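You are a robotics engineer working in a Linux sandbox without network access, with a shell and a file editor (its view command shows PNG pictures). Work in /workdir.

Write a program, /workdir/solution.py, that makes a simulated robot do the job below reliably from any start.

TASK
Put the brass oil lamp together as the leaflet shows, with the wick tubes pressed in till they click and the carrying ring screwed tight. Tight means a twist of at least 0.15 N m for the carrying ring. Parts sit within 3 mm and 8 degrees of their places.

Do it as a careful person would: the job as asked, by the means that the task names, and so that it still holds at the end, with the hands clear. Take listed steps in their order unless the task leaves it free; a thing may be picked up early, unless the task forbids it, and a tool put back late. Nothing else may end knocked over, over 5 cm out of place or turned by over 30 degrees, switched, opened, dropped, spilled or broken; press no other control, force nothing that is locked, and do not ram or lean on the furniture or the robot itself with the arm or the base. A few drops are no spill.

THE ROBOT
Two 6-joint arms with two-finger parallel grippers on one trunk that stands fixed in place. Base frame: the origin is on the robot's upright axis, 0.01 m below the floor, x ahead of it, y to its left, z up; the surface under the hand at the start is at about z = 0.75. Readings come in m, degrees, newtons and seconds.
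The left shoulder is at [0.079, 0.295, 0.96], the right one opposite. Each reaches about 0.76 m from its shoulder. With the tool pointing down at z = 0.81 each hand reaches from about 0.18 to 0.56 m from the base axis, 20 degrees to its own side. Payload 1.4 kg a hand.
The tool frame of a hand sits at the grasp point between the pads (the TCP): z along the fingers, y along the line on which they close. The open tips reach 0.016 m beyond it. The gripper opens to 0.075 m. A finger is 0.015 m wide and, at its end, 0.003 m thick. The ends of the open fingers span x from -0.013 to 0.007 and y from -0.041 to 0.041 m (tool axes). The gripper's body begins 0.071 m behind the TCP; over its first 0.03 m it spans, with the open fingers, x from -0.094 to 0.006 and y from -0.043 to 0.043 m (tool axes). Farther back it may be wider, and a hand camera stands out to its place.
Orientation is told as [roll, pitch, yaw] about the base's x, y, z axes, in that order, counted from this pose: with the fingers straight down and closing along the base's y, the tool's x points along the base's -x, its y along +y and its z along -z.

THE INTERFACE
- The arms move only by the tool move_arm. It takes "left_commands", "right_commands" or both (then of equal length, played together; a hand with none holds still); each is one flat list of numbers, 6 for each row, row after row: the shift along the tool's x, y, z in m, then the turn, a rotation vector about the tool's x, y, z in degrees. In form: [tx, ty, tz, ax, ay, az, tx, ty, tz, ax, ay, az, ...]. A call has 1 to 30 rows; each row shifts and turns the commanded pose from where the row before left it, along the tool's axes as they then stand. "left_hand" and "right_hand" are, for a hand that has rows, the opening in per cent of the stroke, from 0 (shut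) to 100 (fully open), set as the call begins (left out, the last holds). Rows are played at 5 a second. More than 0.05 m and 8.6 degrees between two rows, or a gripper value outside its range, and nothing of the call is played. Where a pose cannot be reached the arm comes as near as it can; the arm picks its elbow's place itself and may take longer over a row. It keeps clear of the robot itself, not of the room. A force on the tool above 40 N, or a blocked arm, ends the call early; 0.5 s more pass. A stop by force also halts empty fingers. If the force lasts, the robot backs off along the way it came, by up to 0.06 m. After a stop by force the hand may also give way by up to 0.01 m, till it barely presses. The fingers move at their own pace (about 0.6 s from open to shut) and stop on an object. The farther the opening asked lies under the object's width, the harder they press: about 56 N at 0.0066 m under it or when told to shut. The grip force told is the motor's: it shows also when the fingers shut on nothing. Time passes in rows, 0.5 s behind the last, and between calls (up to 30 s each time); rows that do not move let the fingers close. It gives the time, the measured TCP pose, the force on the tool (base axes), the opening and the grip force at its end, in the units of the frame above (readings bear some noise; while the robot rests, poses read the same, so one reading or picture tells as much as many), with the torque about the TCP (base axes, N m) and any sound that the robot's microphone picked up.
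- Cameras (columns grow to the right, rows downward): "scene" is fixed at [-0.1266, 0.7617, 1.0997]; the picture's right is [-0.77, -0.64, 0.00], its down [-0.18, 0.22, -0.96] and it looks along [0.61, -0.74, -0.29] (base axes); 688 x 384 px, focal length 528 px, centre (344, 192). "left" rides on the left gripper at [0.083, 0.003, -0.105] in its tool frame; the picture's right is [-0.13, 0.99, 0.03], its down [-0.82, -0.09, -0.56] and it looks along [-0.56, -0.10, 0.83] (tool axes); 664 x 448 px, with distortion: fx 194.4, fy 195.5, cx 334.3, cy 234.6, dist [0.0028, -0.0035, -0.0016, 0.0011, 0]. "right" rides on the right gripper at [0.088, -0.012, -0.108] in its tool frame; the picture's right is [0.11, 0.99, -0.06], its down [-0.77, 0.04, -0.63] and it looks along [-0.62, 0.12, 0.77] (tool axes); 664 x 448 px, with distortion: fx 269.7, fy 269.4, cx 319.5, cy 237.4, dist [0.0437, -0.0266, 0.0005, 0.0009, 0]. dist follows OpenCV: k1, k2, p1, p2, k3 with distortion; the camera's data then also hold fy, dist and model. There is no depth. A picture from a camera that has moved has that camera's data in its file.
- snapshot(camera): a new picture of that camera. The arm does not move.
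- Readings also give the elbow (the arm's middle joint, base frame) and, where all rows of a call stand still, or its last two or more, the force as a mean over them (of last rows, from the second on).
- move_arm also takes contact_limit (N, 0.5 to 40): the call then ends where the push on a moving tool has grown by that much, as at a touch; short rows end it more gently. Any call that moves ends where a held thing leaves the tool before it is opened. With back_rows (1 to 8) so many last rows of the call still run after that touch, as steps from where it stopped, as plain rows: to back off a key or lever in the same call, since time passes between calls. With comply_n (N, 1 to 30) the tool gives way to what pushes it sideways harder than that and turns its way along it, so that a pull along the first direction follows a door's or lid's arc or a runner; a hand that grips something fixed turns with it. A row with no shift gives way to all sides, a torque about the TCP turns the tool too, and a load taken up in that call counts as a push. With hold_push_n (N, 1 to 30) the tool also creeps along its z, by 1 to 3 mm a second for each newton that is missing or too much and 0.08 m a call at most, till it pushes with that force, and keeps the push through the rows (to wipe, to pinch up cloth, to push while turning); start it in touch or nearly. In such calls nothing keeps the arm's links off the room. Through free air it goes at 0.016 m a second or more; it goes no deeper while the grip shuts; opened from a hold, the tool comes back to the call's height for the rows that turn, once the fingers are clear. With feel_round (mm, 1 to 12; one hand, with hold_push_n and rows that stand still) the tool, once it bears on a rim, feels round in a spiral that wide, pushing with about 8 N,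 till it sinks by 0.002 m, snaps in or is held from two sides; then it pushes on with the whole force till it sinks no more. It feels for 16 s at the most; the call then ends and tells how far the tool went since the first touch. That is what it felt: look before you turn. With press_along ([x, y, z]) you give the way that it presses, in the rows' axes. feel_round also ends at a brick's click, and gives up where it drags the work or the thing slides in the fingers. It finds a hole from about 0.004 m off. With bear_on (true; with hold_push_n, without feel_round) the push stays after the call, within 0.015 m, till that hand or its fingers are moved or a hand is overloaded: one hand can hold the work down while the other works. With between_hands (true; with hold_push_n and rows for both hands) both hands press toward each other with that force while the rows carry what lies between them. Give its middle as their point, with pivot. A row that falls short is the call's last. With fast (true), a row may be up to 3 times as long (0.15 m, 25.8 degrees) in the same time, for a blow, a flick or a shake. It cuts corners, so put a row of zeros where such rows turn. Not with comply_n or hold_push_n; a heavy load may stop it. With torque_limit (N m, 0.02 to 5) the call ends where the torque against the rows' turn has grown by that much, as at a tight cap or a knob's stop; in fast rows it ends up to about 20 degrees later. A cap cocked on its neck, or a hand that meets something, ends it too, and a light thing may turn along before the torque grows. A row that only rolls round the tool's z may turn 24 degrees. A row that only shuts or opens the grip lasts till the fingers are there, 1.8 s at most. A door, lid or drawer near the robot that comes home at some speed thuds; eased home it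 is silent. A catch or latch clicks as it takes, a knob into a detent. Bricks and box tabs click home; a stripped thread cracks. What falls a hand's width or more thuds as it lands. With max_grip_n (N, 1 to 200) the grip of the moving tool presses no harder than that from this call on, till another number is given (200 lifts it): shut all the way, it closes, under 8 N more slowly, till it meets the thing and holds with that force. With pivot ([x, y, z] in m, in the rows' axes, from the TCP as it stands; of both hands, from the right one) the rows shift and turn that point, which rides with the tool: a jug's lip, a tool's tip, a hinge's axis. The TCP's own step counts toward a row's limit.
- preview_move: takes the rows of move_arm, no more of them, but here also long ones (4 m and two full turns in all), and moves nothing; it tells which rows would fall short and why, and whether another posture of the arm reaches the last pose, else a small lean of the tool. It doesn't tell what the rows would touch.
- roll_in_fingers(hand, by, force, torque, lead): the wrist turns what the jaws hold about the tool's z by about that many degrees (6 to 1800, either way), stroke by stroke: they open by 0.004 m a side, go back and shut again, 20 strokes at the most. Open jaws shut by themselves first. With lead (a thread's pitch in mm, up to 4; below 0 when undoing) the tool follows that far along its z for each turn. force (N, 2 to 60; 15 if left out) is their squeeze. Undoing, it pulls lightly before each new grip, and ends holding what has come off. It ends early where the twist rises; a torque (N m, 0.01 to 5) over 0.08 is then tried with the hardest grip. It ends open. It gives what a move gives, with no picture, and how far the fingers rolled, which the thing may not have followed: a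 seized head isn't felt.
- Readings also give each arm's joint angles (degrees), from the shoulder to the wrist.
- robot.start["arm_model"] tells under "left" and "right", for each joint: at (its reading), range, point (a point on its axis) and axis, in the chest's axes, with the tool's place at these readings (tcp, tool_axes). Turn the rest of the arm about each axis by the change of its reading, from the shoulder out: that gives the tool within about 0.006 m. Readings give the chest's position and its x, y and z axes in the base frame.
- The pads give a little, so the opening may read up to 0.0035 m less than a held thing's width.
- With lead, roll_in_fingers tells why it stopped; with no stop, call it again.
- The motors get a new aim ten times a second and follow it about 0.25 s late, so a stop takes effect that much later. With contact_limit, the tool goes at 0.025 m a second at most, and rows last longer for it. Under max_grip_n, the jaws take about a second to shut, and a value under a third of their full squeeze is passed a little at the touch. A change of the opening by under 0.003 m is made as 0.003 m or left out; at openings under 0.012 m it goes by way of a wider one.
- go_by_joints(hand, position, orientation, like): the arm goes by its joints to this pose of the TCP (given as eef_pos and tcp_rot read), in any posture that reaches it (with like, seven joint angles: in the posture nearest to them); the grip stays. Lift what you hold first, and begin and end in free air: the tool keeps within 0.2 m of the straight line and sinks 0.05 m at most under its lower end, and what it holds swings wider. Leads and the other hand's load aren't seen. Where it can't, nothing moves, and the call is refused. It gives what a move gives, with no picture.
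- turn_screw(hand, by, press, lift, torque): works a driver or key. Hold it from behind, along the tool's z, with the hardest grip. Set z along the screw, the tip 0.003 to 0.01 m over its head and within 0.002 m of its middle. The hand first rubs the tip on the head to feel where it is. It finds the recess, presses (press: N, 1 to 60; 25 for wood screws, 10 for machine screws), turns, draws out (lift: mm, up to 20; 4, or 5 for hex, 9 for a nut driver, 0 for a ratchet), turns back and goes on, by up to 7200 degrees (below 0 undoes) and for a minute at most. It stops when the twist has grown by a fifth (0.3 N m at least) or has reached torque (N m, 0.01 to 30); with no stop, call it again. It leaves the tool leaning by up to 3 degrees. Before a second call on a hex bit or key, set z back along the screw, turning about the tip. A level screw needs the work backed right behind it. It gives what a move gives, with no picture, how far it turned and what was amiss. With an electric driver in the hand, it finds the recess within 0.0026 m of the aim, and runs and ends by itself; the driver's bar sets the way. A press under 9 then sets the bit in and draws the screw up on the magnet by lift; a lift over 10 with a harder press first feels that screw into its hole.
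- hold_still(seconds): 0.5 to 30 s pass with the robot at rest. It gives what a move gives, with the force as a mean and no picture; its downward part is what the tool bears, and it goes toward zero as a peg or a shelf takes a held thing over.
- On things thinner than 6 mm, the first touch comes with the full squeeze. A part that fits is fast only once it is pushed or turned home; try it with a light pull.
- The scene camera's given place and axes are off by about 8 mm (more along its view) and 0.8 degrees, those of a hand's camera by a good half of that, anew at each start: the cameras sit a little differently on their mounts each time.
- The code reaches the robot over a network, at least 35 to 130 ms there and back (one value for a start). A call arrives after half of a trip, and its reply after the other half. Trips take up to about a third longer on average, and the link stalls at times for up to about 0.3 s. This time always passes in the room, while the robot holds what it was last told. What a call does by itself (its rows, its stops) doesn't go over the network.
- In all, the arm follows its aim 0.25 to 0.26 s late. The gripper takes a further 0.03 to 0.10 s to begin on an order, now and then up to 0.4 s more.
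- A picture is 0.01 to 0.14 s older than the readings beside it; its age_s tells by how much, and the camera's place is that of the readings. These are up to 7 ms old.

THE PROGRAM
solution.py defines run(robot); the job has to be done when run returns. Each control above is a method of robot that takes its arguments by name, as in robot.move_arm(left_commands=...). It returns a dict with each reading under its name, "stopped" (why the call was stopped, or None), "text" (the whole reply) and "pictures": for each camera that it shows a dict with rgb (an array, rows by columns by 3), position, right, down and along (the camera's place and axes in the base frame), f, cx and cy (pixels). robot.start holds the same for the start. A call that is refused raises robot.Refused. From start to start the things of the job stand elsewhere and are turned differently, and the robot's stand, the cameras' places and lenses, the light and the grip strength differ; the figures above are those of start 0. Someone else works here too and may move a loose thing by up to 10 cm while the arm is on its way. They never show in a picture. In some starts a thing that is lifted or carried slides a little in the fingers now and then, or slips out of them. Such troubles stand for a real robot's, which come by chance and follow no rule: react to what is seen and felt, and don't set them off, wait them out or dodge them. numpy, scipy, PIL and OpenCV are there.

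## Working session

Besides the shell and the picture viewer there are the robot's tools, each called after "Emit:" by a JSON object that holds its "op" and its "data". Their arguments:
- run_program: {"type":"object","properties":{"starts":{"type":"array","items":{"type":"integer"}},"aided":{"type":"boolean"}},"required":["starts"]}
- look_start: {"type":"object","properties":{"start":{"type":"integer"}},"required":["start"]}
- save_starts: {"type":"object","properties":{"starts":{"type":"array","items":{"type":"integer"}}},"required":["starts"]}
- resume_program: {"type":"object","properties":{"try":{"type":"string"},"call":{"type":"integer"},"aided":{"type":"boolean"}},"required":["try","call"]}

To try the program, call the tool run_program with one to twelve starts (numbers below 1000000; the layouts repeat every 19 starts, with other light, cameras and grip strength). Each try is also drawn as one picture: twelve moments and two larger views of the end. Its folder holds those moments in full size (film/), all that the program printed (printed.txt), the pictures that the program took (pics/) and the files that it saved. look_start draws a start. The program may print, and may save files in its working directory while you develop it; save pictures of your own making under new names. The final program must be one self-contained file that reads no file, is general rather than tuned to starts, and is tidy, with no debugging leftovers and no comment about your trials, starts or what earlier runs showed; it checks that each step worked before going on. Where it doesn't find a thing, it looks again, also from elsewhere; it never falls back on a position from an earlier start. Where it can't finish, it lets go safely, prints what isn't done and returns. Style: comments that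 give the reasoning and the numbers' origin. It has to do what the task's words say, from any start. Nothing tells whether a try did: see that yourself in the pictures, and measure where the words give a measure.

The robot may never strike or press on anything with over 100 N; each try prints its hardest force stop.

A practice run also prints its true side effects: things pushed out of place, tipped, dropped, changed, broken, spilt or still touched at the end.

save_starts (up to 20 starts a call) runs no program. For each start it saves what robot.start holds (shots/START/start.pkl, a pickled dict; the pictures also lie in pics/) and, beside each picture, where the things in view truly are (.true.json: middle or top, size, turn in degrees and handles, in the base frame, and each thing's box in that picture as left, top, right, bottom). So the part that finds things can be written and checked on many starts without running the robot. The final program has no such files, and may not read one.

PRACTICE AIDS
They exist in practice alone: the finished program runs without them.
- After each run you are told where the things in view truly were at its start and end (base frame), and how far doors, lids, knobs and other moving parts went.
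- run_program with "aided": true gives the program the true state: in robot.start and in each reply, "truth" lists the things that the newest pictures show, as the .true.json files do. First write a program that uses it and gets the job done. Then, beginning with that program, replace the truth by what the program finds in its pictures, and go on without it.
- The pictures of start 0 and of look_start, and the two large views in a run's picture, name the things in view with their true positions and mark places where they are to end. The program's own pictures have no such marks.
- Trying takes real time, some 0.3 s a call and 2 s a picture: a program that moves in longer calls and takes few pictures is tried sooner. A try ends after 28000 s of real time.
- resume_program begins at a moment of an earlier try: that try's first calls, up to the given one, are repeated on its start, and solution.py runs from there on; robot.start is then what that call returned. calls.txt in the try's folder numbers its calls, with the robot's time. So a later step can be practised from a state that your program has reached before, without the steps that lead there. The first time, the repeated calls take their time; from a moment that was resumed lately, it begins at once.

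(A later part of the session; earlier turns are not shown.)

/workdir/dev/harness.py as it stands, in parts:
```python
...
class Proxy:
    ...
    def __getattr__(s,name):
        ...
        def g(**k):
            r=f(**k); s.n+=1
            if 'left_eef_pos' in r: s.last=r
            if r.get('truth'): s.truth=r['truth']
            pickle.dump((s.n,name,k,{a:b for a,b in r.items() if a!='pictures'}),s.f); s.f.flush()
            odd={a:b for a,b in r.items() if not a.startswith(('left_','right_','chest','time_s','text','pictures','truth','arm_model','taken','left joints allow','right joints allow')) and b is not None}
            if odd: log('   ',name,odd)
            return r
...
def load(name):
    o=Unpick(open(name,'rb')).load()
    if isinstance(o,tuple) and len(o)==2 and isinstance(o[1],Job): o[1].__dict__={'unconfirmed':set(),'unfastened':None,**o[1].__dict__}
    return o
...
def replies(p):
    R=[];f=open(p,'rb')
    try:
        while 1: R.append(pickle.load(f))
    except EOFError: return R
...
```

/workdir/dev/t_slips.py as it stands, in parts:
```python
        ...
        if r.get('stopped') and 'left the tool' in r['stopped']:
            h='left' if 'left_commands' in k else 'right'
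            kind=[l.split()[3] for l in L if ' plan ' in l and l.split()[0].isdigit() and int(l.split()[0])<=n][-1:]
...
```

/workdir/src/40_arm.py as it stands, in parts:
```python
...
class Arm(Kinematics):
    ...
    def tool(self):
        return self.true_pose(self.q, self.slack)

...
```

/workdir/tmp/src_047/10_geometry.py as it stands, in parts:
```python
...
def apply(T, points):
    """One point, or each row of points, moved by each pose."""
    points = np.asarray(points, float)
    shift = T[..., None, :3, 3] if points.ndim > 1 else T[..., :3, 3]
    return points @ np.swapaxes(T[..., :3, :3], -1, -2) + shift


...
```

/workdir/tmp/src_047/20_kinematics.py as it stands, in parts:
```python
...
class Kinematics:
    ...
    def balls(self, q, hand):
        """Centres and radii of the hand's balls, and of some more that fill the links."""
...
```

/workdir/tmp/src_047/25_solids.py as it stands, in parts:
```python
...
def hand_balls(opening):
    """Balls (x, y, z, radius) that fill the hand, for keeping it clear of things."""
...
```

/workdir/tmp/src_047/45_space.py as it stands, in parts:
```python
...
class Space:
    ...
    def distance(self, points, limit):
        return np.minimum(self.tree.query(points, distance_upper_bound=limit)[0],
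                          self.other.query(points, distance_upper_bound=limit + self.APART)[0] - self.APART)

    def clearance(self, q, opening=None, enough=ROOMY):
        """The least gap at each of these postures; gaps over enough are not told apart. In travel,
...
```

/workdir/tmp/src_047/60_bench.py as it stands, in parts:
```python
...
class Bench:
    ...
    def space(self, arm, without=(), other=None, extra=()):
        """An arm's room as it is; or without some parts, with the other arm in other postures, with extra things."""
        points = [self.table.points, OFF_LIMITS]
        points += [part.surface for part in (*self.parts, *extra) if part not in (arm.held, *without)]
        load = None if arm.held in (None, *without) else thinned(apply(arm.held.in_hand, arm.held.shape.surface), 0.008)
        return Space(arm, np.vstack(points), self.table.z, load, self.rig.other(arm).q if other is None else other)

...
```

Emit:
{"op": "run_program", "data": {"starts": [79,80,81,82,83,84,85,86,87,88]}}

```text
start 79: the program ran to its end; ended at 3168 s after 1900 calls; force stops 0; side effects: none; picture: runs/049_start79/film.png
truly, at the start (base frame, m): lamp foot middle [0.538, -0.064, 0.846], turned -79.0 degrees; brass baluster middle [0.585, 0.253, 0.767], turned 116.0 degrees; drip dish middle [0.567, 0.097, 0.754], turned -102.0 degrees; ribbed ball middle [0.577, -0.185, 0.755], turned -34.0 degrees; four-spout oil font middle [0.402, -0.254, 0.763], turned -171.0 degrees; font lid middle [0.339, 0.205, 0.755], turned 155.0 degrees; snuffer cap middle [0.532, 0.127, 0.772], turned 1.0 degrees; snuffer cap middle [0.586, 0.095, 0.763], turned -36.0 degrees; snuffer cap middle [0.423, 0.09, 0.758], turned -10.0 degrees; snuffer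 cap middle [0.492, 0.151, 0.758], turned 145.0 degrees; shade arm middle [0.733, -0.365, 0.765], turned 50.0 degrees; brass shield middle [0.44, -0.395, 0.787], turned 9.0 degrees; brass shield middle [0.497, -0.379, 0.787], turned -164.0 degrees; wick tube middle [0.603, 0.185, 0.753], turned -176.0 degrees; wick tube middle [0.406, -0.028, 0.753], turned 1.0 degrees; wick tube middle [0.321, -0.089, 0.753], turned -58.0 degrees
truly, at the end (base frame, m): lamp foot middle [0.385, -0.067, 0.846], turned -83.0 degrees; brass baluster middle [0.385, -0.067, 0.794], turned 109.0 degrees; drip dish middle [0.385, -0.067, 0.827], turned -134.0 degrees; ribbed ball middle [0.385, -0.067, 0.847], turned -9.0 degrees; four-spout oil font middle [0.385, -0.067, 0.876], turned 127.0 degrees; font lid middle [0.385, -0.067, 0.906], turned 123.0 degrees; snuffer cap middle [0.445, -0.076, 0.913], turned -106.0 degrees; snuffer cap middle [0.325, -0.058, 0.913], turned -165.0 degrees; snuffer cap middle [0.394, -0.006, 0.913], turned 53.0 degrees; snuffer cap middle [0.377, -0.126, 0.913], turned 104.0 degrees; shade arm middle [0.385, -0.067, 0.913], turned 127.0 degrees; brass shield middle [0.328, 0.007, 0.93], turned 128.0 degrees; brass shield middle [0.442, -0.142, 0.93], turned -53.0 degrees; wick tube middle [0.325, -0.058, 0.896], turned -84.0 degrees; wick tube middle [0.394, -0.007, 0.896], turned -24.0 degrees; wick tube middle [0.446, -0.075, 0.896], turned 107.0 degrees
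setback: staged drop
setback: staged drop
setback: staged drop
setback: staged drop
setback: the tube is not put in
setback: staged drop
setback: the tube is not put in
setback: staged drop
setback: the cap is not put in
setback: a straight move is out of the left arm's reach
setback: the cap cannot be put in as it is held
setback: staged drop
setback: the arm is not put in
setback: the fingers missed the arm
setback: the right arm was stopped: stopped in row 1 (right hand): the held thing left the tool; the commanded pose is now the measured one
setback: staged drop
setback: the ring is not put in
the lamp is put together

start 80: the program ran to its end; ended at 2839 s after 1719 calls; force stops 0; side effects: none; picture: runs/049_start80/film.png
truly, at the start (base frame, m): lamp foot middle [0.465, -0.083, 0.843], turned -93.0 degrees; brass baluster middle [0.488, -0.259, 0.766], turned 137.0 degrees; drip dish middle [0.547, 0.022, 0.754], turned -84.0 degrees; ribbed ball middle [0.679, -0.272, 0.755], turned -167.0 degrees; four-spout oil font middle [0.33, -0.323, 0.762], turned -86.0 degrees; font lid middle [0.297, -0.147, 0.755], turned 65.0 degrees; snuffer cap middle [0.661, 0.132, 0.758], turned 100.0 degrees; snuffer cap middle [0.618, -0.053, 0.758], turned 120.0 degrees; snuffer cap middle [0.534, 0.169, 0.758], turned -136.0 degrees; snuffer cap middle [0.571, 0.322, 0.758], turned 106.0 degrees; shade arm middle [0.644, -0.311, 0.765], turned -27.0 degrees; brass shield middle [0.325, -0.456, 0.785], turned 146.0 degrees; brass shield middle [0.372, -0.487, 0.785], turned 146.0 degrees; wick tube middle [0.575, 0.156, 0.752], turned 9.0 degrees; wick tube middle [0.653, 0.081, 0.752], turned 19.0 degrees; wick tube middle [0.574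, 0.207, 0.752], turned -84.0 degrees
truly, at the end (base frame, m): lamp foot middle [0.401, -0.119, 0.843], turned -88.0 degrees; brass baluster middle [0.402, -0.119, 0.793], turned 139.0 degrees; drip dish middle [0.401, -0.119, 0.824], turned -51.0 degrees; ribbed ball middle [0.401, -0.119, 0.844], turned -98.0 degrees; four-spout oil font middle [0.402, -0.119, 0.872], turned 30.0 degrees; font lid middle [0.401, -0.119, 0.9], turned 66.0 degrees; snuffer cap middle [0.387, -0.175, 0.907], turned 81.0 degrees; snuffer cap middle [0.459, -0.134, 0.907], turned 145.0 degrees; snuffer cap middle [0.417, -0.062, 0.907], turned -161.0 degrees; snuffer cap middle [0.345, -0.104, 0.907], turned 58.0 degrees; shade arm middle [0.401, -0.118, 0.907], turned -58.0 degrees; brass shield middle [0.354, -0.041, 0.923], turned 122.0 degrees; brass shield middle [0.449, -0.196, 0.923], turned 122.0 degrees; wick tube middle [0.387, -0.176, 0.891], turned 120.0 degrees; wick tube middle [0.345, -0.104, 0.891], turned 31.0 degrees; wick tube middle [0.417, -0.062, 0.891], turned 119.0 degrees
setback: staged drop
setback: the ball is no longer where it was
setback: staged drop
setback: the dish is not put in
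setback: staged drop
setback: staged drop
setback: staged drop
setback: staged drop
setback: the cap is not put in
setback: staged drop
setback: the ring is not put in
setback: a straight move is out of the right arm's reach
setback: staged drop
the lamp is put together

start 81: the program ran to its end; ended at 2914 s after 1767 calls; force stops 0; side effects: none; picture: runs/049_start81/film.png
truly, at the start (base frame, m): lamp foot middle [0.406, -0.049, 0.842], turned -167.0 degrees; brass baluster middle [0.299, -0.223, 0.766], turned -139.0 degrees; drip dish middle [0.58, 0.012, 0.754], turned -154.0 degrees; ribbed ball middle [0.655, 0.163, 0.755], turned -43.0 degrees; four-spout oil font middle [0.395, -0.191, 0.762], turned -80.0 degrees; font lid middle [0.648, -0.135, 0.755], turned -18.0 degrees; snuffer cap middle [0.348, 0.186, 0.758], turned 173.0 degrees; snuffer cap middle [0.538, 0.417, 0.758], turned -170.0 degrees; snuffer cap middle [0.425, 0.425, 0.758], turned 47.0 degrees; snuffer cap middle [0.365, 0.252, 0.758], turned 105.0 degrees; shade arm middle [0.532, -0.082, 0.765], turned 95.0 degrees; brass shield middle [0.375, -0.307, 0.785], turned -178.0 degrees; brass shield middle [0.43, -0.304, 0.785], turned -178.0 degrees; wick tube middle [0.35, 0.379, 0.753], turned -158.0 degrees; wick tube middle [0.455, 0.05, 0.753], turned 14.0 degrees; wick tube middle [0.335, 0.313, 0.753], turned -136.0 degrees
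truly, at the end (base frame, m): lamp foot middle [0.374, -0.055, 0.842], turned -176.0 degrees; brass baluster middle [0.374, -0.055, 0.792], turned -114.0 degrees; drip dish middle [0.375, -0.055, 0.823], turned -160.0 degrees; ribbed ball middle [0.374, -0.055, 0.842], turned -72.0 degrees; four-spout oil font middle [0.375, -0.055, 0.87], turned -55.0 degrees; font lid middle [0.648, -0.135, 0.755], turned -18.0 degrees; snuffer cap middle [0.385, 0.002, 0.905], turned -168.0 degrees; snuffer cap middle [0.35, 0.142, 0.752], turned -35.0 degrees; snuffer cap middle [0.402, 0.189, 0.752], turned 49.0 degrees; shade arm middle [0.532, -0.082, 0.765], turned 95.0 degrees; brass shield middle [0.375, -0.307, 0.785], turned -178.0 degrees; brass shield middle [0.43, -0.304, 0.785], turned -178.0 degrees; wick tube middle [0.385, 0.002, 0.889], turned 81.0 degrees; wick tube middle [0.365, -0.112, 0.889], turned 123.0 degrees; carrying ring middle [0.31, -0.302, 0.79], turned 111.0 degrees; shade holder block middle [0.379, -0.307, 0.759], turned 2.0 degrees
setback: staged drop
setback: the baluster is not put in
setback: staged drop
setback: staged drop
setback: the cap is not put in
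setback: the right arm was stopped: stopped in row 6 (right hand): the held thing left the tool; the commanded pose is now the measured one
setback: staged drop
setback: the cap is not put in
setback: staged drop
setback: the cap is not put in
setback: the cap is no longer where it was
setback: staged drop
setback: the cap does not go in
setback: the cap cannot be put in as it is held
setback: the cap is no longer where it was
setback: staged drop
setback: the cap is not put in
setback: staged drop
setback: the cap does not go in
setback: the cap cannot be put in as it is held
setback: the cap is no longer where it was
setback: staged drop
setback: staged drop
given up, since staged drop; not done: cap, cap, lid, arm, ring, shield, shield

start 82: the program ran to its end; ended at 4735 s after 2684 calls; force stops 0; side effects: none; picture: runs/049_start82/film.png
truly, at the start (base frame, m): lamp foot middle [0.446, 0.036, 0.845], turned -105.0 degrees; brass baluster middle [0.323, -0.151, 0.77], turned -37.0 degrees; drip dish middle [0.532, 0.213, 0.757], turned -83.0 degrees; ribbed ball middle [0.299, 0.049, 0.758], turned -32.0 degrees; four-spout oil font middle [0.422, -0.186, 0.766], turned 84.0 degrees; font lid middle [0.618, 0.003, 0.758], turned -151.0 degrees; snuffer cap middle [0.293, 0.314, 0.761], turned 168.0 degrees; snuffer cap middle [0.537, 0.419, 0.761], turned -98.0 degrees; snuffer cap middle [0.639, 0.156, 0.761], turned 168.0 degrees; snuffer cap middle [0.678, 0.108, 0.761], turned 178.0 degrees; shade arm middle [0.622, -0.366, 0.768], turned 110.0 degrees; brass shield middle [0.434, -0.306, 0.788], turned -152.0 degrees; brass shield middle [0.487, -0.286, 0.788], turned -62.0 degrees; wick tube middle [0.305, 0.396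, 0.756], turned -37.0 degrees; wick tube middle [0.517, 0.353, 0.756], turned -74.0 degrees; wick tube middle [0.318, -0.009, 0.756], turned -49.0 degrees
truly, at the end (base frame, m): lamp foot middle [0.369, -0.045, 0.845], turned -118.0 degrees; brass baluster middle [0.37, -0.045, 0.796], turned -24.0 degrees; drip dish middle [0.37, -0.044, 0.826], turned -131.0 degrees; ribbed ball middle [0.37, -0.045, 0.846], turned -55.0 degrees; four-spout oil font middle [0.37, -0.045, 0.874], turned 131.0 degrees; font lid middle [0.37, -0.045, 0.902], turned -113.0 degrees; snuffer cap middle [0.374, 0.014, 0.909], turned -136.0 degrees; snuffer cap middle [0.427, -0.048, 0.909], turned -163.0 degrees; snuffer cap middle [0.366, -0.102, 0.909], turned 134.0 degrees; snuffer cap middle [0.311, -0.041, 0.909], turned -130.0 degrees; shade arm middle [0.369, -0.044, 0.909], turned -50.0 degrees; brass shield middle [0.312, 0.024, 0.925], turned 130.0 degrees; brass shield middle [0.427, -0.113, 0.925], turned -50.0 degrees; wick tube middle [0.366, -0.102, 0.893], turned 163.0 degrees; wick tube middle [0.373, 0.013, 0.893], turned 117.0 degrees; wick tube middle [0.312, -0.041, 0.893], turned 125.0 degrees
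setback: the cap is no longer where it was
setback: there is no way to get hold of the cap
setback: staged drop
setback: the baluster is not put in
setback: staged drop
setback: staged drop
setback: staged drop
setback: the tube is not put in
setback: the tube is no longer where it was
setback: staged drop
setback: the cap is not put in
setback: the left arm was stopped: stopped in row 6 (left hand): the held thing left the tool; the commanded pose is now the measured one
setback: staged drop
setback: the arm is not put in
setback: staged drop
setback: the fingers missed the ring
setback: the fingers missed the ring
setback: the fingers do not get to their place
setback: there is no way to get hold of the ring
setback: staged drop
setback: the shield is not put in
setback: there is no way to bring the shield to its place
setback: there is no way to bring the shield to its place
setback: there is no way to bring the shield to its place
setback: the fingers do not get to their place
setback: no free way for the left arm
the lamp is put together

start 83: the program ran to its end; ended at 2513 s after 1409 calls; force stops 0; side effects: none; picture: runs/049_start83/film.png
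truly, at the start (base frame, m): lamp foot middle [0.467, -0.085, 0.834], turned -116.0 degrees; brass baluster middle [0.3, -0.153, 0.755], turned 73.0 degrees; drip dish middle [0.628, 0.118, 0.742], turned -68.0 degrees; ribbed ball middle [0.422, 0.028, 0.743], turned -1.0 degrees; four-spout oil font middle [0.468, -0.262, 0.751], turned -109.0 degrees; font lid middle [0.362, -0.102, 0.743], turned 72.0 degrees; snuffer cap middle [0.52, 0.243, 0.746], turned 114.0 degrees; snuffer cap middle [0.321, 0.18, 0.746], turned -29.0 degrees; snuffer cap middle [0.368, 0.216, 0.746], turned 13.0 degrees; snuffer cap middle [0.289, -0.012, 0.746], turned 24.0 degrees; shade arm middle [0.451, -0.492, 0.753], turned -19.0 degrees; brass shield middle [0.336, -0.388, 0.775], turned -109.0 degrees; brass shield middle [0.393, -0.402, 0.775], turned -8.0 degrees; wick tube middle [0.572, 0.276, 0.741], turned 13.0 degrees; wick tube middle [0.332, 0.104, 0.741], turned 100.0 degrees; wick tube middle [0.369, 0.276, 0.741], turned 113.0 degrees
truly, at the end (base frame, m): lamp foot middle [0.384, -0.068, 0.834], turned -115.0 degrees; brass baluster middle [0.385, -0.068, 0.782], turned 91.0 degrees; drip dish middle [0.384, -0.068, 0.814], turned -144.0 degrees; ribbed ball middle [0.384, -0.068, 0.834], turned -22.0 degrees; four-spout oil font middle [0.385, -0.067, 0.864], turned -55.0 degrees; font lid middle [0.384, -0.068, 0.893], turned 175.0 degrees; snuffer cap middle [0.395, -0.008, 0.9], turned 63.0 degrees; snuffer cap middle [0.444, -0.078, 0.9], turned -57.0 degrees; snuffer cap middle [0.374, -0.127, 0.9], turned -71.0 degrees; snuffer cap middle [0.325, -0.056, 0.9], turned 26.0 degrees; shade arm middle [0.384, -0.068, 0.9], turned 124.0 degrees; brass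 shield middle [0.333, 0.009, 0.916], turned -56.0 degrees; brass shield middle [0.436, -0.146, 0.916], turned 123.0 degrees; wick tube middle [0.325, -0.056, 0.883], turned 29.0 degrees; wick tube middle [0.396, -0.008, 0.883], turned 66.0 degrees; wick tube middle [0.444, -0.078, 0.883], turned 102.0 degrees
setback: staged drop
setback: staged drop
setback: the right arm was stopped: stopped in row 3 (right hand): the held thing left the tool; the commanded pose is now the measured one
the lamp is put together

start 84: the program ran to its end; ended at 2838 s after 1671 calls; force stops 0; side effects: none; picture: runs/049_start84/film.png
truly, at the start (base frame, m): lamp foot middle [0.483, 0.058, 0.842], turned -72.0 degrees; brass baluster middle [0.352, 0.04, 0.763], turned -22.0 degrees; drip dish middle [0.541, 0.262, 0.751], turned -173.0 degrees; ribbed ball middle [0.65, 0.182, 0.752], turned 68.0 degrees; four-spout oil font middle [0.469, -0.112, 0.76], turned 12.0 degrees; font lid middle [0.606, 0.099, 0.752], turned 25.0 degrees; snuffer cap middle [0.47, 0.227, 0.755], turned -150.0 degrees; snuffer cap middle [0.347, 0.125, 0.755], turned -133.0 degrees; snuffer cap middle [0.346, 0.288, 0.755], turned 111.0 degrees; snuffer cap middle [0.52, 0.397, 0.755], turned -46.0 degrees; shade arm middle [0.671, -0.093, 0.762], turned 123.0 degrees; brass shield middle [0.425, -0.314, 0.783], turned -39.0 degrees; brass shield middle [0.475, -0.345, 0.783], turned 147.0 degrees; wick tube middle [0.603, 0.358, 0.749], turned 12.0 degrees; wick tube middle [0.39, 0.485, 0.749], turned 166.0 degrees; wick tube middle [0.567, 0.377, 0.749], turned -101.0 degrees
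truly, at the end (base frame, m): lamp foot middle [0.412, -0.072, 0.842], turned -65.0 degrees; brass baluster middle [0.412, -0.072, 0.791], turned 21.0 degrees; drip dish middle [0.412, -0.072, 0.823], turned 115.0 degrees; ribbed ball middle [0.412, -0.073, 0.843], turned -114.0 degrees; four-spout oil font middle [0.412, -0.072, 0.872], turned 30.0 degrees; font lid middle [0.412, -0.072, 0.901], turned -8.0 degrees; snuffer cap middle [0.47, -0.088, 0.908], turned -180.0 degrees; snuffer cap middle [0.353, -0.057, 0.908], turned 112.0 degrees; snuffer cap middle [0.397, -0.131, 0.908], turned -13.0 degrees; snuffer cap middle [0.428, -0.014, 0.908], turned 0.0 degrees; shade arm middle [0.412, -0.072, 0.908], turned 119.0 degrees; brass shield middle [0.367, 0.009, 0.925], turned -61.0 degrees; brass shield middle [0.457, -0.154, 0.925], turned 118.0 degrees; wick tube middle [0.354, -0.057, 0.892], turned 115.0 degrees; wick tube middle [0.427, -0.014, 0.892], turned 129.0 degrees; wick tube middle [0.397, -0.13, 0.892], turned -110.0 degrees
setback: staged drop
setback: the ball is not put in
setback: staged drop
setback: the tube is no longer where it was
setback: staged drop
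setback: the cap is not put in
setback: the cap is no longer where it was
setback: staged drop
setback: staged drop
setback: the ring is not put in
the lamp is put together

start 85: the program ran to its end; ended at 3113 s after 1888 calls; force stops 0; side effects: none; picture: runs/049_start85/film.png
truly, at the start (base frame, m): lamp foot middle [0.535, -0.071, 0.848], turned 77.0 degrees; brass baluster middle [0.672, 0.187, 0.771], turned -128.0 degrees; drip dish middle [0.346, -0.041, 0.759], turned -147.0 degrees; ribbed ball middle [0.531, 0.056, 0.76], turned 103.0 degrees; four-spout oil font middle [0.356, -0.218, 0.768], turned -52.0 degrees; font lid middle [0.704, -0.19, 0.76], turned 152.0 degrees; snuffer cap middle [0.399, 0.04, 0.763], turned 82.0 degrees; snuffer cap middle [0.567, 0.283, 0.763], turned -47.0 degrees; snuffer cap middle [0.353, 0.31, 0.763], turned 77.0 degrees; snuffer cap middle [0.453, 0.102, 0.763], turned -21.0 degrees; shade arm middle [0.509, -0.347, 0.77], turned 107.0 degrees; brass shield middle [0.344, -0.393, 0.79], turned 179.0 degrees; brass shield middle [0.4, -0.397, 0.79], turned -11.0 degrees; wick tube middle [0.594, 0.207, 0.758], turned 51.0 degrees; wick tube middle [0.526, 0.296, 0.758], turned -72.0 degrees; wick tube middle [0.348, 0.194, 0.758], turned -95.0 degrees
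truly, at the end (base frame, m): lamp foot middle [0.381, -0.058, 0.848], turned 95.0 degrees; brass baluster middle [0.381, -0.058, 0.798], turned -161.0 degrees; drip dish middle [0.381, -0.058, 0.829], turned -96.0 degrees; ribbed ball middle [0.381, -0.059, 0.848], turned 112.0 degrees; four-spout oil font middle [0.382, -0.058, 0.877], turned -56.0 degrees; font lid middle [0.381, -0.058, 0.905], turned -160.0 degrees; snuffer cap middle [0.393, -0.001, 0.911], turned 84.0 degrees; snuffer cap middle [0.438, -0.07, 0.912], turned -88.0 degrees; snuffer cap middle [0.37, -0.115, 0.912], turned 118.0 degrees; snuffer cap middle [0.325, -0.047, 0.911], turned -128.0 degrees; shade arm middle [0.381, -0.059, 0.912], turned 119.0 degrees; brass shield middle [0.338, 0.02, 0.928], turned -62.0 degrees; brass shield middle [0.425, -0.138, 0.928], turned -62.0 degrees; wick tube middle [0.324, -0.047, 0.896], turned 90.0 degrees; wick tube middle [0.439, -0.07, 0.896], turned 122.0 degrees; wick tube middle [0.393, -0.001, 0.896], turned -79.0 degrees
setback: staged drop
setback: the cap is no longer where it was
setback: staged drop
setback: the ball is not put in
setback: the tube is no longer where it was
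setback: staged drop
setback: the tube is not put in
setback: the cap is no longer where it was
setback: staged drop
setback: staged drop
setback: staged drop
setback: the tube is not put in
setback: staged drop
setback: the cap is not put in
setback: staged drop
setback: the cap is not put in
setback: staged drop
the lamp is put together

start 86: the program ran to its end; ended at 3563 s after 2107 calls; force stops 0; side effects: none; picture: runs/049_start86/film.png
truly, at the start (base frame, m): lamp foot middle [0.433, -0.212, 0.831], turned -57.0 degrees; brass baluster middle [0.588, -0.216, 0.753], turned 69.0 degrees; drip dish middle [0.58, -0.033, 0.74], turned -108.0 degrees; ribbed ball middle [0.43, 0.239, 0.741], turned 132.0 degrees; four-spout oil font middle [0.322, -0.351, 0.749], turned 174.0 degrees; font lid middle [0.447, -0.406, 0.741], turned -133.0 degrees; snuffer cap middle [0.583, -0.014, 0.749], turned 43.0 degrees; snuffer cap middle [0.341, 0.026, 0.744], turned 46.0 degrees; snuffer cap middle [0.314, -0.136, 0.744], turned 123.0 degrees; snuffer cap middle [0.615, -0.274, 0.744], turned -162.0 degrees; shade arm middle [0.572, -0.458, 0.751], turned -82.0 degrees; brass shield middle [0.314, -0.471, 0.772], turned 154.0 degrees; brass shield middle [0.366, -0.496, 0.772], turned 154.0 degrees; wick tube middle [0.559, 0.201, 0.739], turned 164.0 degrees; wick tube middle [0.529, 0.1, 0.739], turned 63.0 degrees; wick tube middle [0.647, -0.076, 0.739], turned 60.0 degrees
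truly, at the end (base frame, m): lamp foot middle [0.389, -0.083, 0.831], turned -66.0 degrees; brass baluster middle [0.389, -0.082, 0.78], turned 155.0 degrees; drip dish middle [0.389, -0.083, 0.812], turned -130.0 degrees; ribbed ball middle [0.389, -0.082, 0.832], turned 130.0 degrees; four-spout oil font middle [0.389, -0.082, 0.861], turned -61.0 degrees; font lid middle [0.389, -0.083, 0.89], turned -81.0 degrees; snuffer cap middle [0.446, -0.099, 0.897], turned -8.0 degrees; snuffer cap middle [0.373, -0.139, 0.897], turned -21.0 degrees; snuffer cap middle [0.332, -0.066, 0.897], turned 81.0 degrees; snuffer cap middle [0.405, -0.025, 0.897], turned -122.0 degrees; shade arm middle [0.389, -0.083, 0.897], turned -61.0 degrees; brass shield middle [0.434, -0.164, 0.913], turned -62.0 degrees; brass shield middle [0.344, -0.002, 0.913], turned -61.0 degrees; wick tube middle [0.405, -0.025, 0.881], turned 44.0 degrees; wick tube middle [0.446, -0.099, 0.881], turned -156.0 degrees; wick tube middle [0.331, -0.066, 0.881], turned 90.0 degrees
setback: staged drop
setback: staged drop
setback: the dish is not put in
setback: staged drop
setback: the tube does not go in
setback: staged drop
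setback: the tube is not put in
setback: the tube is no longer where it was
setback: staged drop
setback: staged drop
setback: the cap is not put in
setback: staged drop
setback: staged drop
setback: the cap is not put in
setback: staged drop
setback: staged drop
setback: the ring is not put in
setback: staged drop
the lamp is put together

start 87: the program ran to its end; ended at 2470 s after 1500 calls; force stops 0; side effects: none; picture: runs/049_start87/film.png
truly, at the start (base frame, m): lamp foot middle [0.514, 0.036, 0.845], turned -84.0 degrees; brass baluster middle [0.44, 0.369, 0.765], turned 149.0 degrees; drip dish middle [0.536, 0.262, 0.752], turned -75.0 degrees; ribbed ball middle [0.398, 0.146, 0.753], turned -172.0 degrees; four-spout oil font middle [0.423, -0.208, 0.761], turned 5.0 degrees; font lid middle [0.579, -0.178, 0.753], turned 39.0 degrees; snuffer cap middle [0.396, 0.105, 0.756], turned -59.0 degrees; snuffer cap middle [0.288, 0.375, 0.756], turned -113.0 degrees; snuffer cap middle [0.643, 0.111, 0.756], turned -28.0 degrees; snuffer cap middle [0.603, 0.066, 0.756], turned -71.0 degrees; shade arm middle [0.762, -0.224, 0.763], turned 56.0 degrees; brass shield middle [0.456, -0.312, 0.785], turned 4.0 degrees; brass shield middle [0.515, -0.312, 0.785], turned 179.0 degrees; wick tube middle [0.321, 0.108, 0.751], turned -21.0 degrees; wick tube middle [0.507, 0.458, 0.751], turned -107.0 degrees; wick tube middle [0.227, 0.371, 0.751], turned -26.0 degrees
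truly, at the end (base frame, m): lamp foot middle [0.372, -0.071, 0.845], turned -87.0 degrees; brass baluster middle [0.372, -0.071, 0.793], turned 155.0 degrees; drip dish middle [0.372, -0.072, 0.825], turned -154.0 degrees; ribbed ball middle [0.372, -0.071, 0.846], turned -162.0 degrees; four-spout oil font middle [0.372, -0.071, 0.876], turned 34.0 degrees; font lid middle [0.372, -0.071, 0.905], turned 53.0 degrees; snuffer cap middle [0.431, -0.082, 0.912], turned -77.0 degrees; snuffer cap middle [0.361, -0.131, 0.912], turned -92.0 degrees; snuffer cap middle [0.312, -0.059, 0.912], turned 26.0 degrees; snuffer cap middle [0.384, -0.01, 0.912], turned -99.0 degrees; shade arm middle [0.372, -0.071, 0.913], turned 122.0 degrees; brass shield middle [0.422, -0.152, 0.929], turned -60.0 degrees; brass shield middle [0.321, 0.009, 0.929], turned 122.0 degrees; wick tube middle [0.432, -0.082, 0.896], turned 102.0 degrees; wick tube middle [0.312, -0.059, 0.896], turned 95.0 degrees; wick tube middle [0.383, -0.011, 0.896], turned 85.0 degrees
setback: staged drop
setback: the dish is not put in
setback: staged drop
setback: staged drop
setback: staged drop
setback: the lid has jammed
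setback: staged drop
the lamp is put together

start 88: the program ran to its end; ended at 2472 s after 1422 calls; force stops 0; side effects: none; picture: runs/049_start88/film.png
truly, at the start (base frame, m): lamp foot middle [0.529, 0.039, 0.849], turned -84.0 degrees; brass baluster middle [0.67, -0.035, 0.769], turned -102.0 degrees; drip dish middle [0.563, 0.255, 0.756], turned -121.0 degrees; ribbed ball middle [0.368, 0.12, 0.757], turned 11.0 degrees; four-spout oil font middle [0.417, -0.166, 0.765], turned -6.0 degrees; font lid middle [0.58, -0.152, 0.757], turned -179.0 degrees; snuffer cap middle [0.311, 0.389, 0.76], turned 51.0 degrees; snuffer cap middle [0.486, 0.453, 0.76], turned 119.0 degrees; snuffer cap middle [0.3, 0.326, 0.76], turned 8.0 degrees; snuffer cap middle [0.362, -0.038, 0.76], turned 119.0 degrees; shade arm middle [0.727, -0.091, 0.768], turned 178.0 degrees; brass shield middle [0.443, -0.292, 0.789], turned -90.0 degrees; brass shield middle [0.502, -0.29, 0.789], turned -178.0 degrees; wick tube middle [0.506, 0.374, 0.755], turned 127.0 degrees; wick tube middle [0.598, 0.371, 0.755], turned -23.0 degrees; wick tube middle [0.35, 0.068, 0.755], turned 71.0 degrees
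truly, at the end (base frame, m): lamp foot middle [0.499, 0.079, 0.849], turned -154.0 degrees; brass baluster middle [0.5, 0.079, 0.797], turned 136.0 degrees; drip dish middle [0.5, 0.079, 0.829], turned 92.0 degrees; ribbed ball middle [0.5, 0.079, 0.85], turned -41.0 degrees; four-spout oil font middle [0.5, 0.079, 0.879], turned 126.0 degrees; font lid middle [0.58, -0.152, 0.757], turned -179.0 degrees; snuffer cap middle [0.45, 0.144, 0.754], turned -51.0 degrees; snuffer cap middle [0.284, 0.316, 0.76], turned 7.0 degrees; shade arm middle [0.727, -0.091, 0.768], turned 178.0 degrees; brass shield middle [0.443, -0.292, 0.789], turned -93.0 degrees; brass shield middle [0.502, -0.29, 0.789], turned -178.0 degrees; wick tube middle [0.509, 0.139, 0.899], turned 143.0 degrees; carrying ring middle [0.375, -0.3, 0.795], turned 62.0 degrees; wick holder block middle [0.417, 0.328, 0.758], turned -79.0 degrees; shade holder block middle [0.448, -0.292, 0.762], turned 2.0 degrees
setback: staged drop
setback: staged drop
setback: the fingers missed the baluster
setback: staged drop
setback: the font is not put in
setback: staged drop
setback: the cap is not put in
setback: staged drop
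setback: the fingers do not get to their place
setback: no free way for the left arm
setback: no free way for the left arm
setback: no free way for the left arm
setback: no free way for the left arm
setback: no free way for the left arm
setback: the left arm was stopped: stopped in row 15 (left hand): the held thing left the tool; the commanded pose is now the measured one
given up, since the left arm was stopped: stopped in row 15 (left hand): the held thing left the tool; the commanded pose is now the measured one; not done: cap, lid, arm, ring, shield, shield
```

```bash
cd /workdir; grep -v "^[0-9]* [0-9]*s    \|measure\|trimmed\|entered\|lowered\|arrived\|pushed\|bearing\|opening\|mass" runs/049_start88/log.txt | cut -c1-230 | (grep -n "spot\|foot " ; true) | head; grep -v "densest\|seated\|yaw\|guesses" runs/049_start88/log.txt | tail -62 | cut -c1-220
```

```text
2:68 110s found foot [0.529 0.039 0.847] 0.66 z -0.3
23:155 278s spot [ 0.4    -0.16    0.7457] 4.6567308613975555 [0.572, 0.368]
33:204 361s spot [ 0.4    -0.16    0.7457] 3.9567308613975554 [0.572, 0.368]
38:231 434s refit foot [-0.9 -0.4  0.7] [0.56 0.55]
39:231 434s plan foot [0.528 0.039 0.848] 0 ('left', 0.05, (0, 0, 105), 64, array([ 0.4  , -0.16 ,  0.746]), 0)
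40:235 443s refit foot [-0.1 -0.1 -1.5] [0.55 0.56 0.18]
44:261 490s foot [ 0.4007 -0.1596  0.7453] [0.0001 0.0002 1.    ] 0.995 0.993
1248 2142s plan cap [0.535 0.089 0.751] 90 ('right', 3.76, (0, 0, 9), -38, array([ 0.458, -0.182,  0.899]), 0)
1248 2142s plan cap [ 0.421 -0.122  0.842] 57 ('left', 4.99, (0, 0, 9), 97, array([ 0.458, -0.182,  0.899]), 0)
1256 2166s refit cap [-0.1 -0.   0. ] [0.62 0.65]
1256 2166s plan cap [0.308 0.387 0.757] 0 ('left', 2.33, (0, 0, 9), 44, array([ 0.458, -0.182,  0.899]), 0)
1259 2171s refit cap [-0.1  0.1  0.3] [0.63 0.63 0.74]
1261 2174s   arrived [ 0.  -0.4  0.1] [ -0.5  -1.2 -38.4]
1263 2176s   closed 0.0143 [  0.   -0.4  -0.2 -17.   -6.2   7.4]
1266 2185s mass 0.014553183477164488
1271 2191s measure [ -0.2   0.2   0.9 -10.8 -10.6  -0. ] lamp [-0.3 -0.1  0.5 -0.5] [0.73 0.59] [0.82 0.66]
1274 2193s measure [-0.2 -0.2 -0.   7.5  0.8  0.3] lamp [ 0.5 -0.6 -0.8 -4.2] [0.69 0.61] [0.8  0.69]
1277 2197s trimmed [ 0.3  0.   3.7 -1.9  2.9 -2.5]
1278 2199s entered [-0.1  0.6 -5.2  9.5 11.4 -2. ] [0.3 0.2 0.9]
1280 2199s measure [-0.8 -0.5  0.   4.5 -0.1 -0.2] lamp [-0.   0.8  0.2 -8.5] [0.59 0.61] [0.75 0.69]
1281 2201s lowered 0.0 [-1.4 -1.1  1.  -0.8 -0.8 -3.2] [ 3.3 -5.4  1.4] 0.0143
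1285 2204s checkpoint 11 rss 478 119 cpu 262 13:14
1285 2204s plan cap [0.535 0.089 0.751] 90 ('right', 3.75, (0, 0, 9), -42, array([ 0.378, -0.216,  0.899]), 0)
1285 2204s plan cap [ 0.421 -0.122  0.842] 57 ('right', 5.74, (0, 0, 9), -44, array([ 0.378, -0.216,  0.899]), 0)
1293 2223s refit cap [-0.1  0.3 -0.4] [0.44 0.58]
1293 2223s plan cap [0.535 0.089 0.75 ] 90 ('right', 3.75, (0, 0, 9), -42, array([ 0.378, -0.216,  0.899]), 0)
1299 2240s refit cap [ 0.1 -0.2 -0.2] [0.46 0.53 0.5 ]
1304 2246s   arrived [0.5 1.  2.6] [ -2.8   2.7 -40.6]
1308 2252s   arrived [0.8 0.  0.7] [ -2.8   2.7 -40.6]
1311 2256s   closed 0.0141 [ 1.  -0.1  0.8  8.1 -0.8  4.5]
1315 2267s mass 0.017781775335957706
1320 2275s measure [ 0.  -0.8  0.6  3.7  1.7  0.5] lamp [-1.  -0.4  0.2 -0.5] [0.32 0.69] [0.66 0.64]
1323 2278s measure [ 0.2 -0.4 -0.1 -2.3  1.   0.1] lamp [-0.2  0.3  0.2 -0.6] [0.31 0.63] [0.66 0.63]
1326 2282s trimmed [  0.7  -0.2   4.1 -10.6 -11.3   8.2]
1327 2284s entered [-1.3  0.5 -6.6 -3.  26.8  9.7] [-0.2  0.8  0.7]
1329 2284s measure [ 0.1 -0.1 -0.   5.  -0.9 -0.2] lamp [-0.1  0.2 -0.1 -6. ] [0.3  0.55] [0.63 0.62]
1330 2286s lowered 0.0 [-0.6  0.8  1.5 -1.7  0.4  3.5] [ 3.2 -1.6 -0.5] 0.0141
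1334 2289s checkpoint 12 rss 478 119 cpu 272 13:15
1342 2309s plan cap [ 0.421 -0.122  0.842] 57 ('right', 6.63, (0, 0, 9), -44, array([ 0.343, -0.136,  0.899]), 0)
1351 2323s   arrived [ 3.1 -1.3  4.5] [ -0.9   1.4 -39.3]
1357 2331s   arrived [ 1.  -1.4  3.7] [ -0.9   1.4 -39.3]
1363 2339s   arrived [ 0.5 -1.2  3.5] [ -0.9   1.4 -39.3]
1369 2347s   arrived [1.8 0.2 3.8] [ -0.9   1.4 -39.3]
1370 2349s SETBACK the fingers do not get to their place 
1370 2349s checkpoint setback7 rss 478 127 cpu 276 13:16
1392 2386s plan cap [ 0.421 -0.122  0.842] 57 ('left', 7.22, (0, 0, 11), 93, array([ 0.344, -0.135,  0.899]), 0)
1392 2386s plan cap [ 0.421 -0.122  0.842] 57 ('left', 10.14, (0, 0, 9), 101, array([0.338, 0.132, 0.751]), 90)
1392 2386s plan cap [ 0.421 -0.122  0.842] 57 ('left', 10.14, (0, 0, 9), 101, array([0.338, 0.132, 0.751]), 90)
1403 2426s   arrived [-0.  -0.1  1.2] [ -1.2   0.9 -40.8]
1405 2428s   closed 0.0151 [ -2.3  -0.1   1.  -18.4  15.8  -8.8]
1406 2431s SETBACK no free way for the left arm 
1406 2431s checkpoint setback8 rss 478 132 cpu 300 13:18
1408 2436s put back 0 1.0211072985707719
1408 2436s SETBACK no free way for the left arm 
1408 2436s checkpoint setback9 rss 478 127 cpu 302 13:18
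1410 2442s put back 8734 6.56167170639907
1410 2442s SETBACK no free way for the left arm 
1410 2442s checkpoint setback10 rss 478 127 cpu 305 13:18
1412 2447s put back 8757 6.552188049463866
1412 2447s SETBACK no free way for the left arm 
1412 2447s checkpoint setback11 rss 478 127 cpu 308 13:19
1414 2453s put back 9366 6.668739170871472
1414 2453s SETBACK no free way for the left arm 
1414 2453s checkpoint setback12 rss 478 127 cpu 311 13:19
1416 2458s put back 8755 6.690711243046766
1418 2465s     move_arm {'stopped': 'stopped in row 15 (left hand): the held thing left the tool; the commanded pose is now the measured one', 'heard': 'thud', 'stopped in row 15 (left hand)': 'the held thing left the to
1418 2465s SETBACK the left arm was stopped: stopped in row 15 (left hand): the held thing left the tool; the commanded pose is now the measured one 
1418 2465s checkpoint setback13 rss 478 126 cpu 312 13:19
1422 2472s END ['cap', 'lid', 'arm', 'ring', 'shield', 'shield']
```

View /workdir/runs/049_start88/film.png

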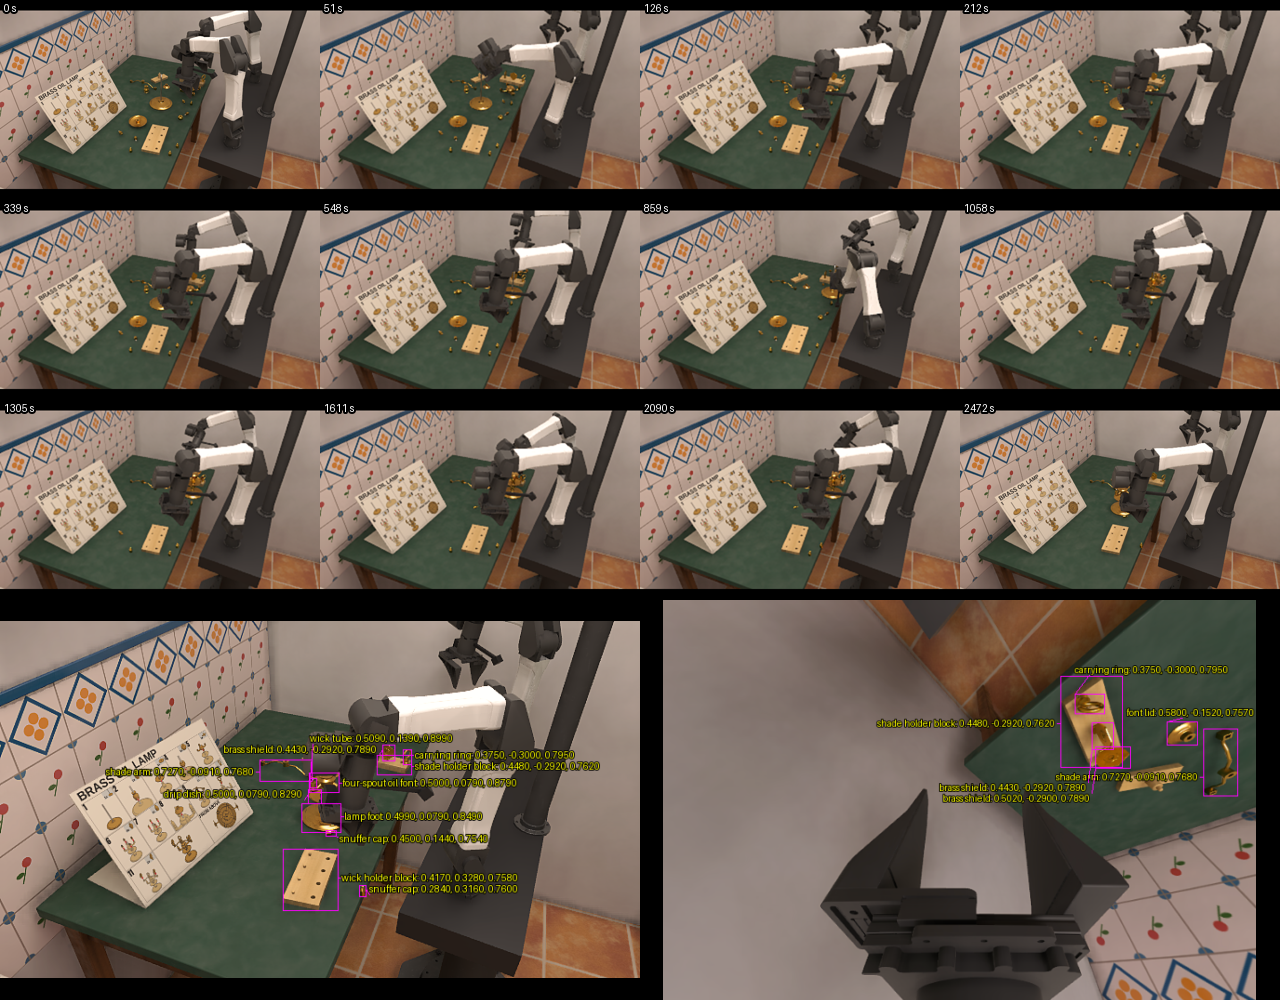

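```bash
cd /workdir/dev && cat > t_88.py <<'E'
from rect import *
np.set_printoptions(precision=3,suppress=True,linewidth=200)
for k in range(8,14):
    n,j=load(f'/workdir/runs/049_start88/ck_setback{k}.pkl'); arm=j.arms[0]
    sp=j.space(arm); s2=j.space(arm,[arm.held])
    hand=np.vstack([hand_balls(arm.opening),sp.load]); c,r=arm.balls(arm.q,hand); g=sp.distance(c,.1)-r; i=g.argmin()
    print(k,deg(arm.q).round(),arm.tool[:3,3],'z',arm.tool[:3,2],'x',arm.tool[:3,0],'clear',sp.clearance(arm.q).round(4),s2.clearance(arm.q).round(4),'ball',apply(inv(arm.tool),c[i]),r[i].round(3),'rel foot',c[i]-j.lamp[0].T[:3,3],arm.force)
R=replies('/workdir/runs/049_start88/replies.pkl')
for n,name,k,r in R[1402:1420]: print(n,name,len(k.get('left_commands',[]))//6,r.get('left_eef_pos'),r.get('left_joint angles'),r.get('left_ft_force'))
E
python t_88.py; sed -n 60,124p ../src/25_solids.py
```

```text
8 [ 40.  53.  58.  51.  50. -55.] [ 0.412 -0.102  0.862] z [-0.227 -0.635 -0.738] x [ 0.167  0.722 -0.672] clear -0.0053 -0.0053 ball [-0.025  0.016 -0.033] 0.008 rel foot [0.03  0.056 0.157] [ -4.4  -1.6 -12.2]
9 [ 41.  53.  56.  55.  53. -56.] [ 0.409 -0.095  0.864] z [-0.222 -0.593 -0.774] x [ 0.169  0.758 -0.63 ] clear -0.007 -0.007 ball [-0.036  0.018 -0.045] 0.01 rel foot [0.03  0.059 0.174] [ -5.   -0.3 -14.5]
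10 [ 41.  53.  54.  58.  55. -56.] [ 0.409 -0.09   0.866] z [-0.213 -0.556 -0.804] x [ 0.176  0.787 -0.591] clear -0.0064 -0.0064 ball [-0.033  0.016 -0.033] 0.008 rel foot [0.025 0.058 0.166] [ -4.9  -1.1 -14.1]
11 [ 42.  54.  51.  61.  56. -56.] [ 0.408 -0.089  0.866] z [-0.218 -0.535 -0.817] x [ 0.176  0.801 -0.572] clear -0.0067 -0.0067 ball [-0.046  0.019 -0.044] 0.01 rel foot [0.027 0.052 0.182] [-4.7  2.4 -8.3]
12 [ 42.  57.  47.  64.  57. -57.] [ 0.408 -0.09   0.866] z [-0.23  -0.516 -0.825] x [ 0.173  0.812 -0.557] clear -0.007 -0.007 ball [-0.035  0.019 -0.044] 0.01 rel foot [0.029 0.059 0.175] [-5.5  2.  -8.6]
13 [  2.  34.  48.  84.  65. -59.] [0.494 0.246 1.031] z [ 0.199 -0.434 -0.879] x [-0.34   0.81  -0.477] clear 0.025 0.025 ball [-0.006  0.001  0.015] 0.002 rel foot [0.1   0.395 0.275] [ 1.9 -0.7  0.5]
1403 move_arm 3 [0.4216, -0.1117, 0.8563] [40.1, 53.0, 0.0, 61.5, 42.7, 48.9, -55.1] [1.1, 0.1, 0.4]
1404 move_arm 3 [0.4198, -0.1114, 0.8563] [40.1, 53.0, 0.0, 61.5, 43.1, 48.7, -55.1] [1.7, -1.7, 1.2]
1405 move_arm 3 [0.4191, -0.1117, 0.8563] [40.2, 53.0, 0.0, 61.5, 43.1, 48.7, -55.1] [1.3, -0.3, 0.4]
1406 move_arm 6 [0.4113, -0.1019, 0.8702] [40.4, 52.6, 0.0, 57.7, 51.2, 50.3, -55.5] [-4.4, -1.6, -12.2]
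1407 move_arm 4 [0.4104, -0.1023, 0.868] [40.5, 52.8, 0.0, 57.8, 51.1, 50.4, -55.5] [1.8, -2.0, -1.4]
1408 move_arm 5 [0.4083, -0.0954, 0.8714] [40.9, 52.6, 0.0, 56.2, 54.7, 53.0, -55.8] [-5.0, -0.3, -14.5]
1409 move_arm 3 [0.4085, -0.0954, 0.8697] [40.9, 52.8, 0.0, 56.3, 54.5, 53.2, -55.8] [2.8, -2.9, -1.7]
1410 move_arm 5 [0.4078, -0.0901, 0.8741] [41.2, 53.0, 0.0, 54.1, 58.0, 55.5, -56.2] [-4.9, -1.1, -14.1]
1411 move_arm 3 [0.4079, -0.0901, 0.8719] [41.3, 53.1, 0.0, 54.4, 57.7, 55.6, -56.3] [4.7, -2.1, 1.3]
1412 move_arm 5 [0.4074, -0.0895, 0.8731] [41.5, 54.4, 0.0, 51.3, 60.6, 56.4, -56.3] [-4.7, 2.4, -8.3]
1413 move_arm 3 [0.4074, -0.0901, 0.8725] [41.6, 54.6, 0.0, 51.0, 60.7, 56.5, -56.4] [4.3, -2.4, -0.8]
1414 move_arm 5 [0.4071, -0.0894, 0.8732] [41.7, 56.6, 0.0, 46.9, 64.3, 56.8, -56.6] [-5.5, 2.0, -8.6]
1415 move_arm 3 [0.4068, -0.0906, 0.8729] [41.8, 56.7, 0.0, 46.9, 64.2, 56.9, -56.6] [-0.1, -1.2, -4.8]
1416 move_arm 5 [0.4068, -0.0901, 0.8735] [41.9, 58.8, 0.0, 42.4, 67.8, 57.3, -56.8] [-5.9, 3.7, -9.3]
1417 go_by_joints 0 [0.4071, -0.0907, 0.8732] [41.9, 58.9, 0.0, 42.4, 67.6, 57.3, -56.8] [-1.1, 0.6, -4.9]
1418 move_arm 17 [0.4957, 0.2457, 1.0344] [2.4, 33.9, 0.0, 47.9, 84.2, 64.9, -59.5] [1.9, -0.7, 0.5]
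1419 go_by_joints 0 [0.4958, 0.2453, 1.034] [2.4, 33.9, 0.0, 48.0, 84.2, 64.9, -59.5] [0.7, -0.1, 0.9]
1420 move_arm 3 [0.4958, 0.2453, 1.034] [2.4, 33.9, 0.0, 48.0, 84.2, 64.9, -59.5] [1.2, -0.5, -0.5]
        return points[self.depth(points) < -gap / 2] if gap > 0 else points


def face_points(lump):
    """Points about 3 mm apart on a lump's faces."""
    triangles = lump[ConvexHull(lump).simplices]
    count = min(150, int(norm(triangles - np.roll(triangles, 1, 1), axis=2).max() / 0.002) + 2)
    shares = grid(np.arange(count + 1), np.arange(count + 1)) / count
    shares = np.c_[shares, 1 - shares.sum(1)][shares.sum(1) <= 1]
    return thinned(np.vstack([lump, (shares @ triangles).reshape(-1, 3)]), 0.003)


def thinned(points, spacing):
    cells = np.int64(np.floor(points / spacing)) @ [1, 2 ** 20, 2 ** 40]
    return points[np.unique(cells, return_index=True)[1]]


def picked(points, count):
    return points[np.linspace(0, len(points) - 1, count).astype(int)]


def lathed(*profile):
    """A lump turned about z from pairs of radius and height (mm)."""
    radii, heights = np.reshape(profile, (-1, 2)).T
    circle = heading(compass(4 * int(3 + np.sqrt(radii.max()))))
    return (radii[:, None, None] * circle + heights[:, None, None] * Z).reshape(-1, 3) * MM


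def block(xs, ys, zs):
    return grid(xs, ys, zs) * MM


# The gripper in tool axes (mm), measured in the other hand's pictures. A finger is a wedge:
# at each z it spans from its slanted back edge to x = 6, and has this thickness.
FINGER_Z, FINGER_BACK, FINGER_THICK = np.array(
    [(-66, -94, 25), (-53, -94, 24), (-33, -57, 15.5), (-10, -29, 6.5), (16, -5, 3)], float).T
FINGER = Solid([np.vstack([block((FINGER_BACK[i], 6), (0, FINGER_THICK[i]), [FINGER_Z[i]]) for i in (k, k + 1)])
                for k in range(4)])
FINGERS = FINGER, Solid([lump * (1, -1, 1) for lump in FINGER.lumps])
PALM = Solid([block((-94, 6), (-43, 43), (-65, -87)), lathed(29, -87, 29, -200) - 0.044 * X])
CAMERA = Solid([block((-20, 88), (-5, 5), (-118, -128)), block((74, 102), (-12, 12), (-107, -135))])
# The robot's body in the base frame, as the scene camera shows it: the plate that bears the arms (its
# front in pieces, as a camera sees only some of it), the pole between them, and the shoulders.
STAND = Solid([block((90, 166), (y, y + 86), (750, 860)) for y in range(-430, 430, 86)]
              + [block((-100, 90), (-430, 430), (857, 860)), lathed(35, 860, 35, 1400) - 0.045 * X]
              + [lathed(50, 860, 50, 1000) + (0.079, y, 0) for y in (-0.295, 0.295)])
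OFF_LIMITS = thinned(STAND.surface, 0.005) + (0.015, 0, 0.012)   # the robot stops an arm this far from its body


def hand_solids(tool, opening):
    return [(FINGERS[0], tool @ pose(Y * opening / 2)), (FINGERS[1], tool @ pose(-Y * opening / 2)), (PALM, tool)]


def hand_balls(opening):
    """Balls (x, y, z, radius) that fill the hand, for keeping it clear of things."""
    finger = []
    for z in (14.5, 11, 7, 3, -2, -8, -14, -22, -32, -44, -56):
        r = np.interp(z, FINGER_Z, FINGER_THICK) / 2
        back = np.interp(z, FINGER_Z, FINGER_BACK) + r
        finger += [(x, 500 * opening + r, z, r) for x in np.linspace(back, 6 - r, int(-back / (2 + r)) + 2)]
    finger = np.array(finger)
    return MM * np.vstack([finger, finger * (1, -1, 1, 1),
                           grid(np.linspace(-85, -3, 5), np.linspace(-34, 34, 5), [-77], [12]),
                           grid([-44], [0], [-110, -140, -175], [32]),
                           grid(np.arange(-5, 70, 10), [0], [-123], [7]), [(88, 0, -121, 17), (-85, 0, -98, 18)]])
```

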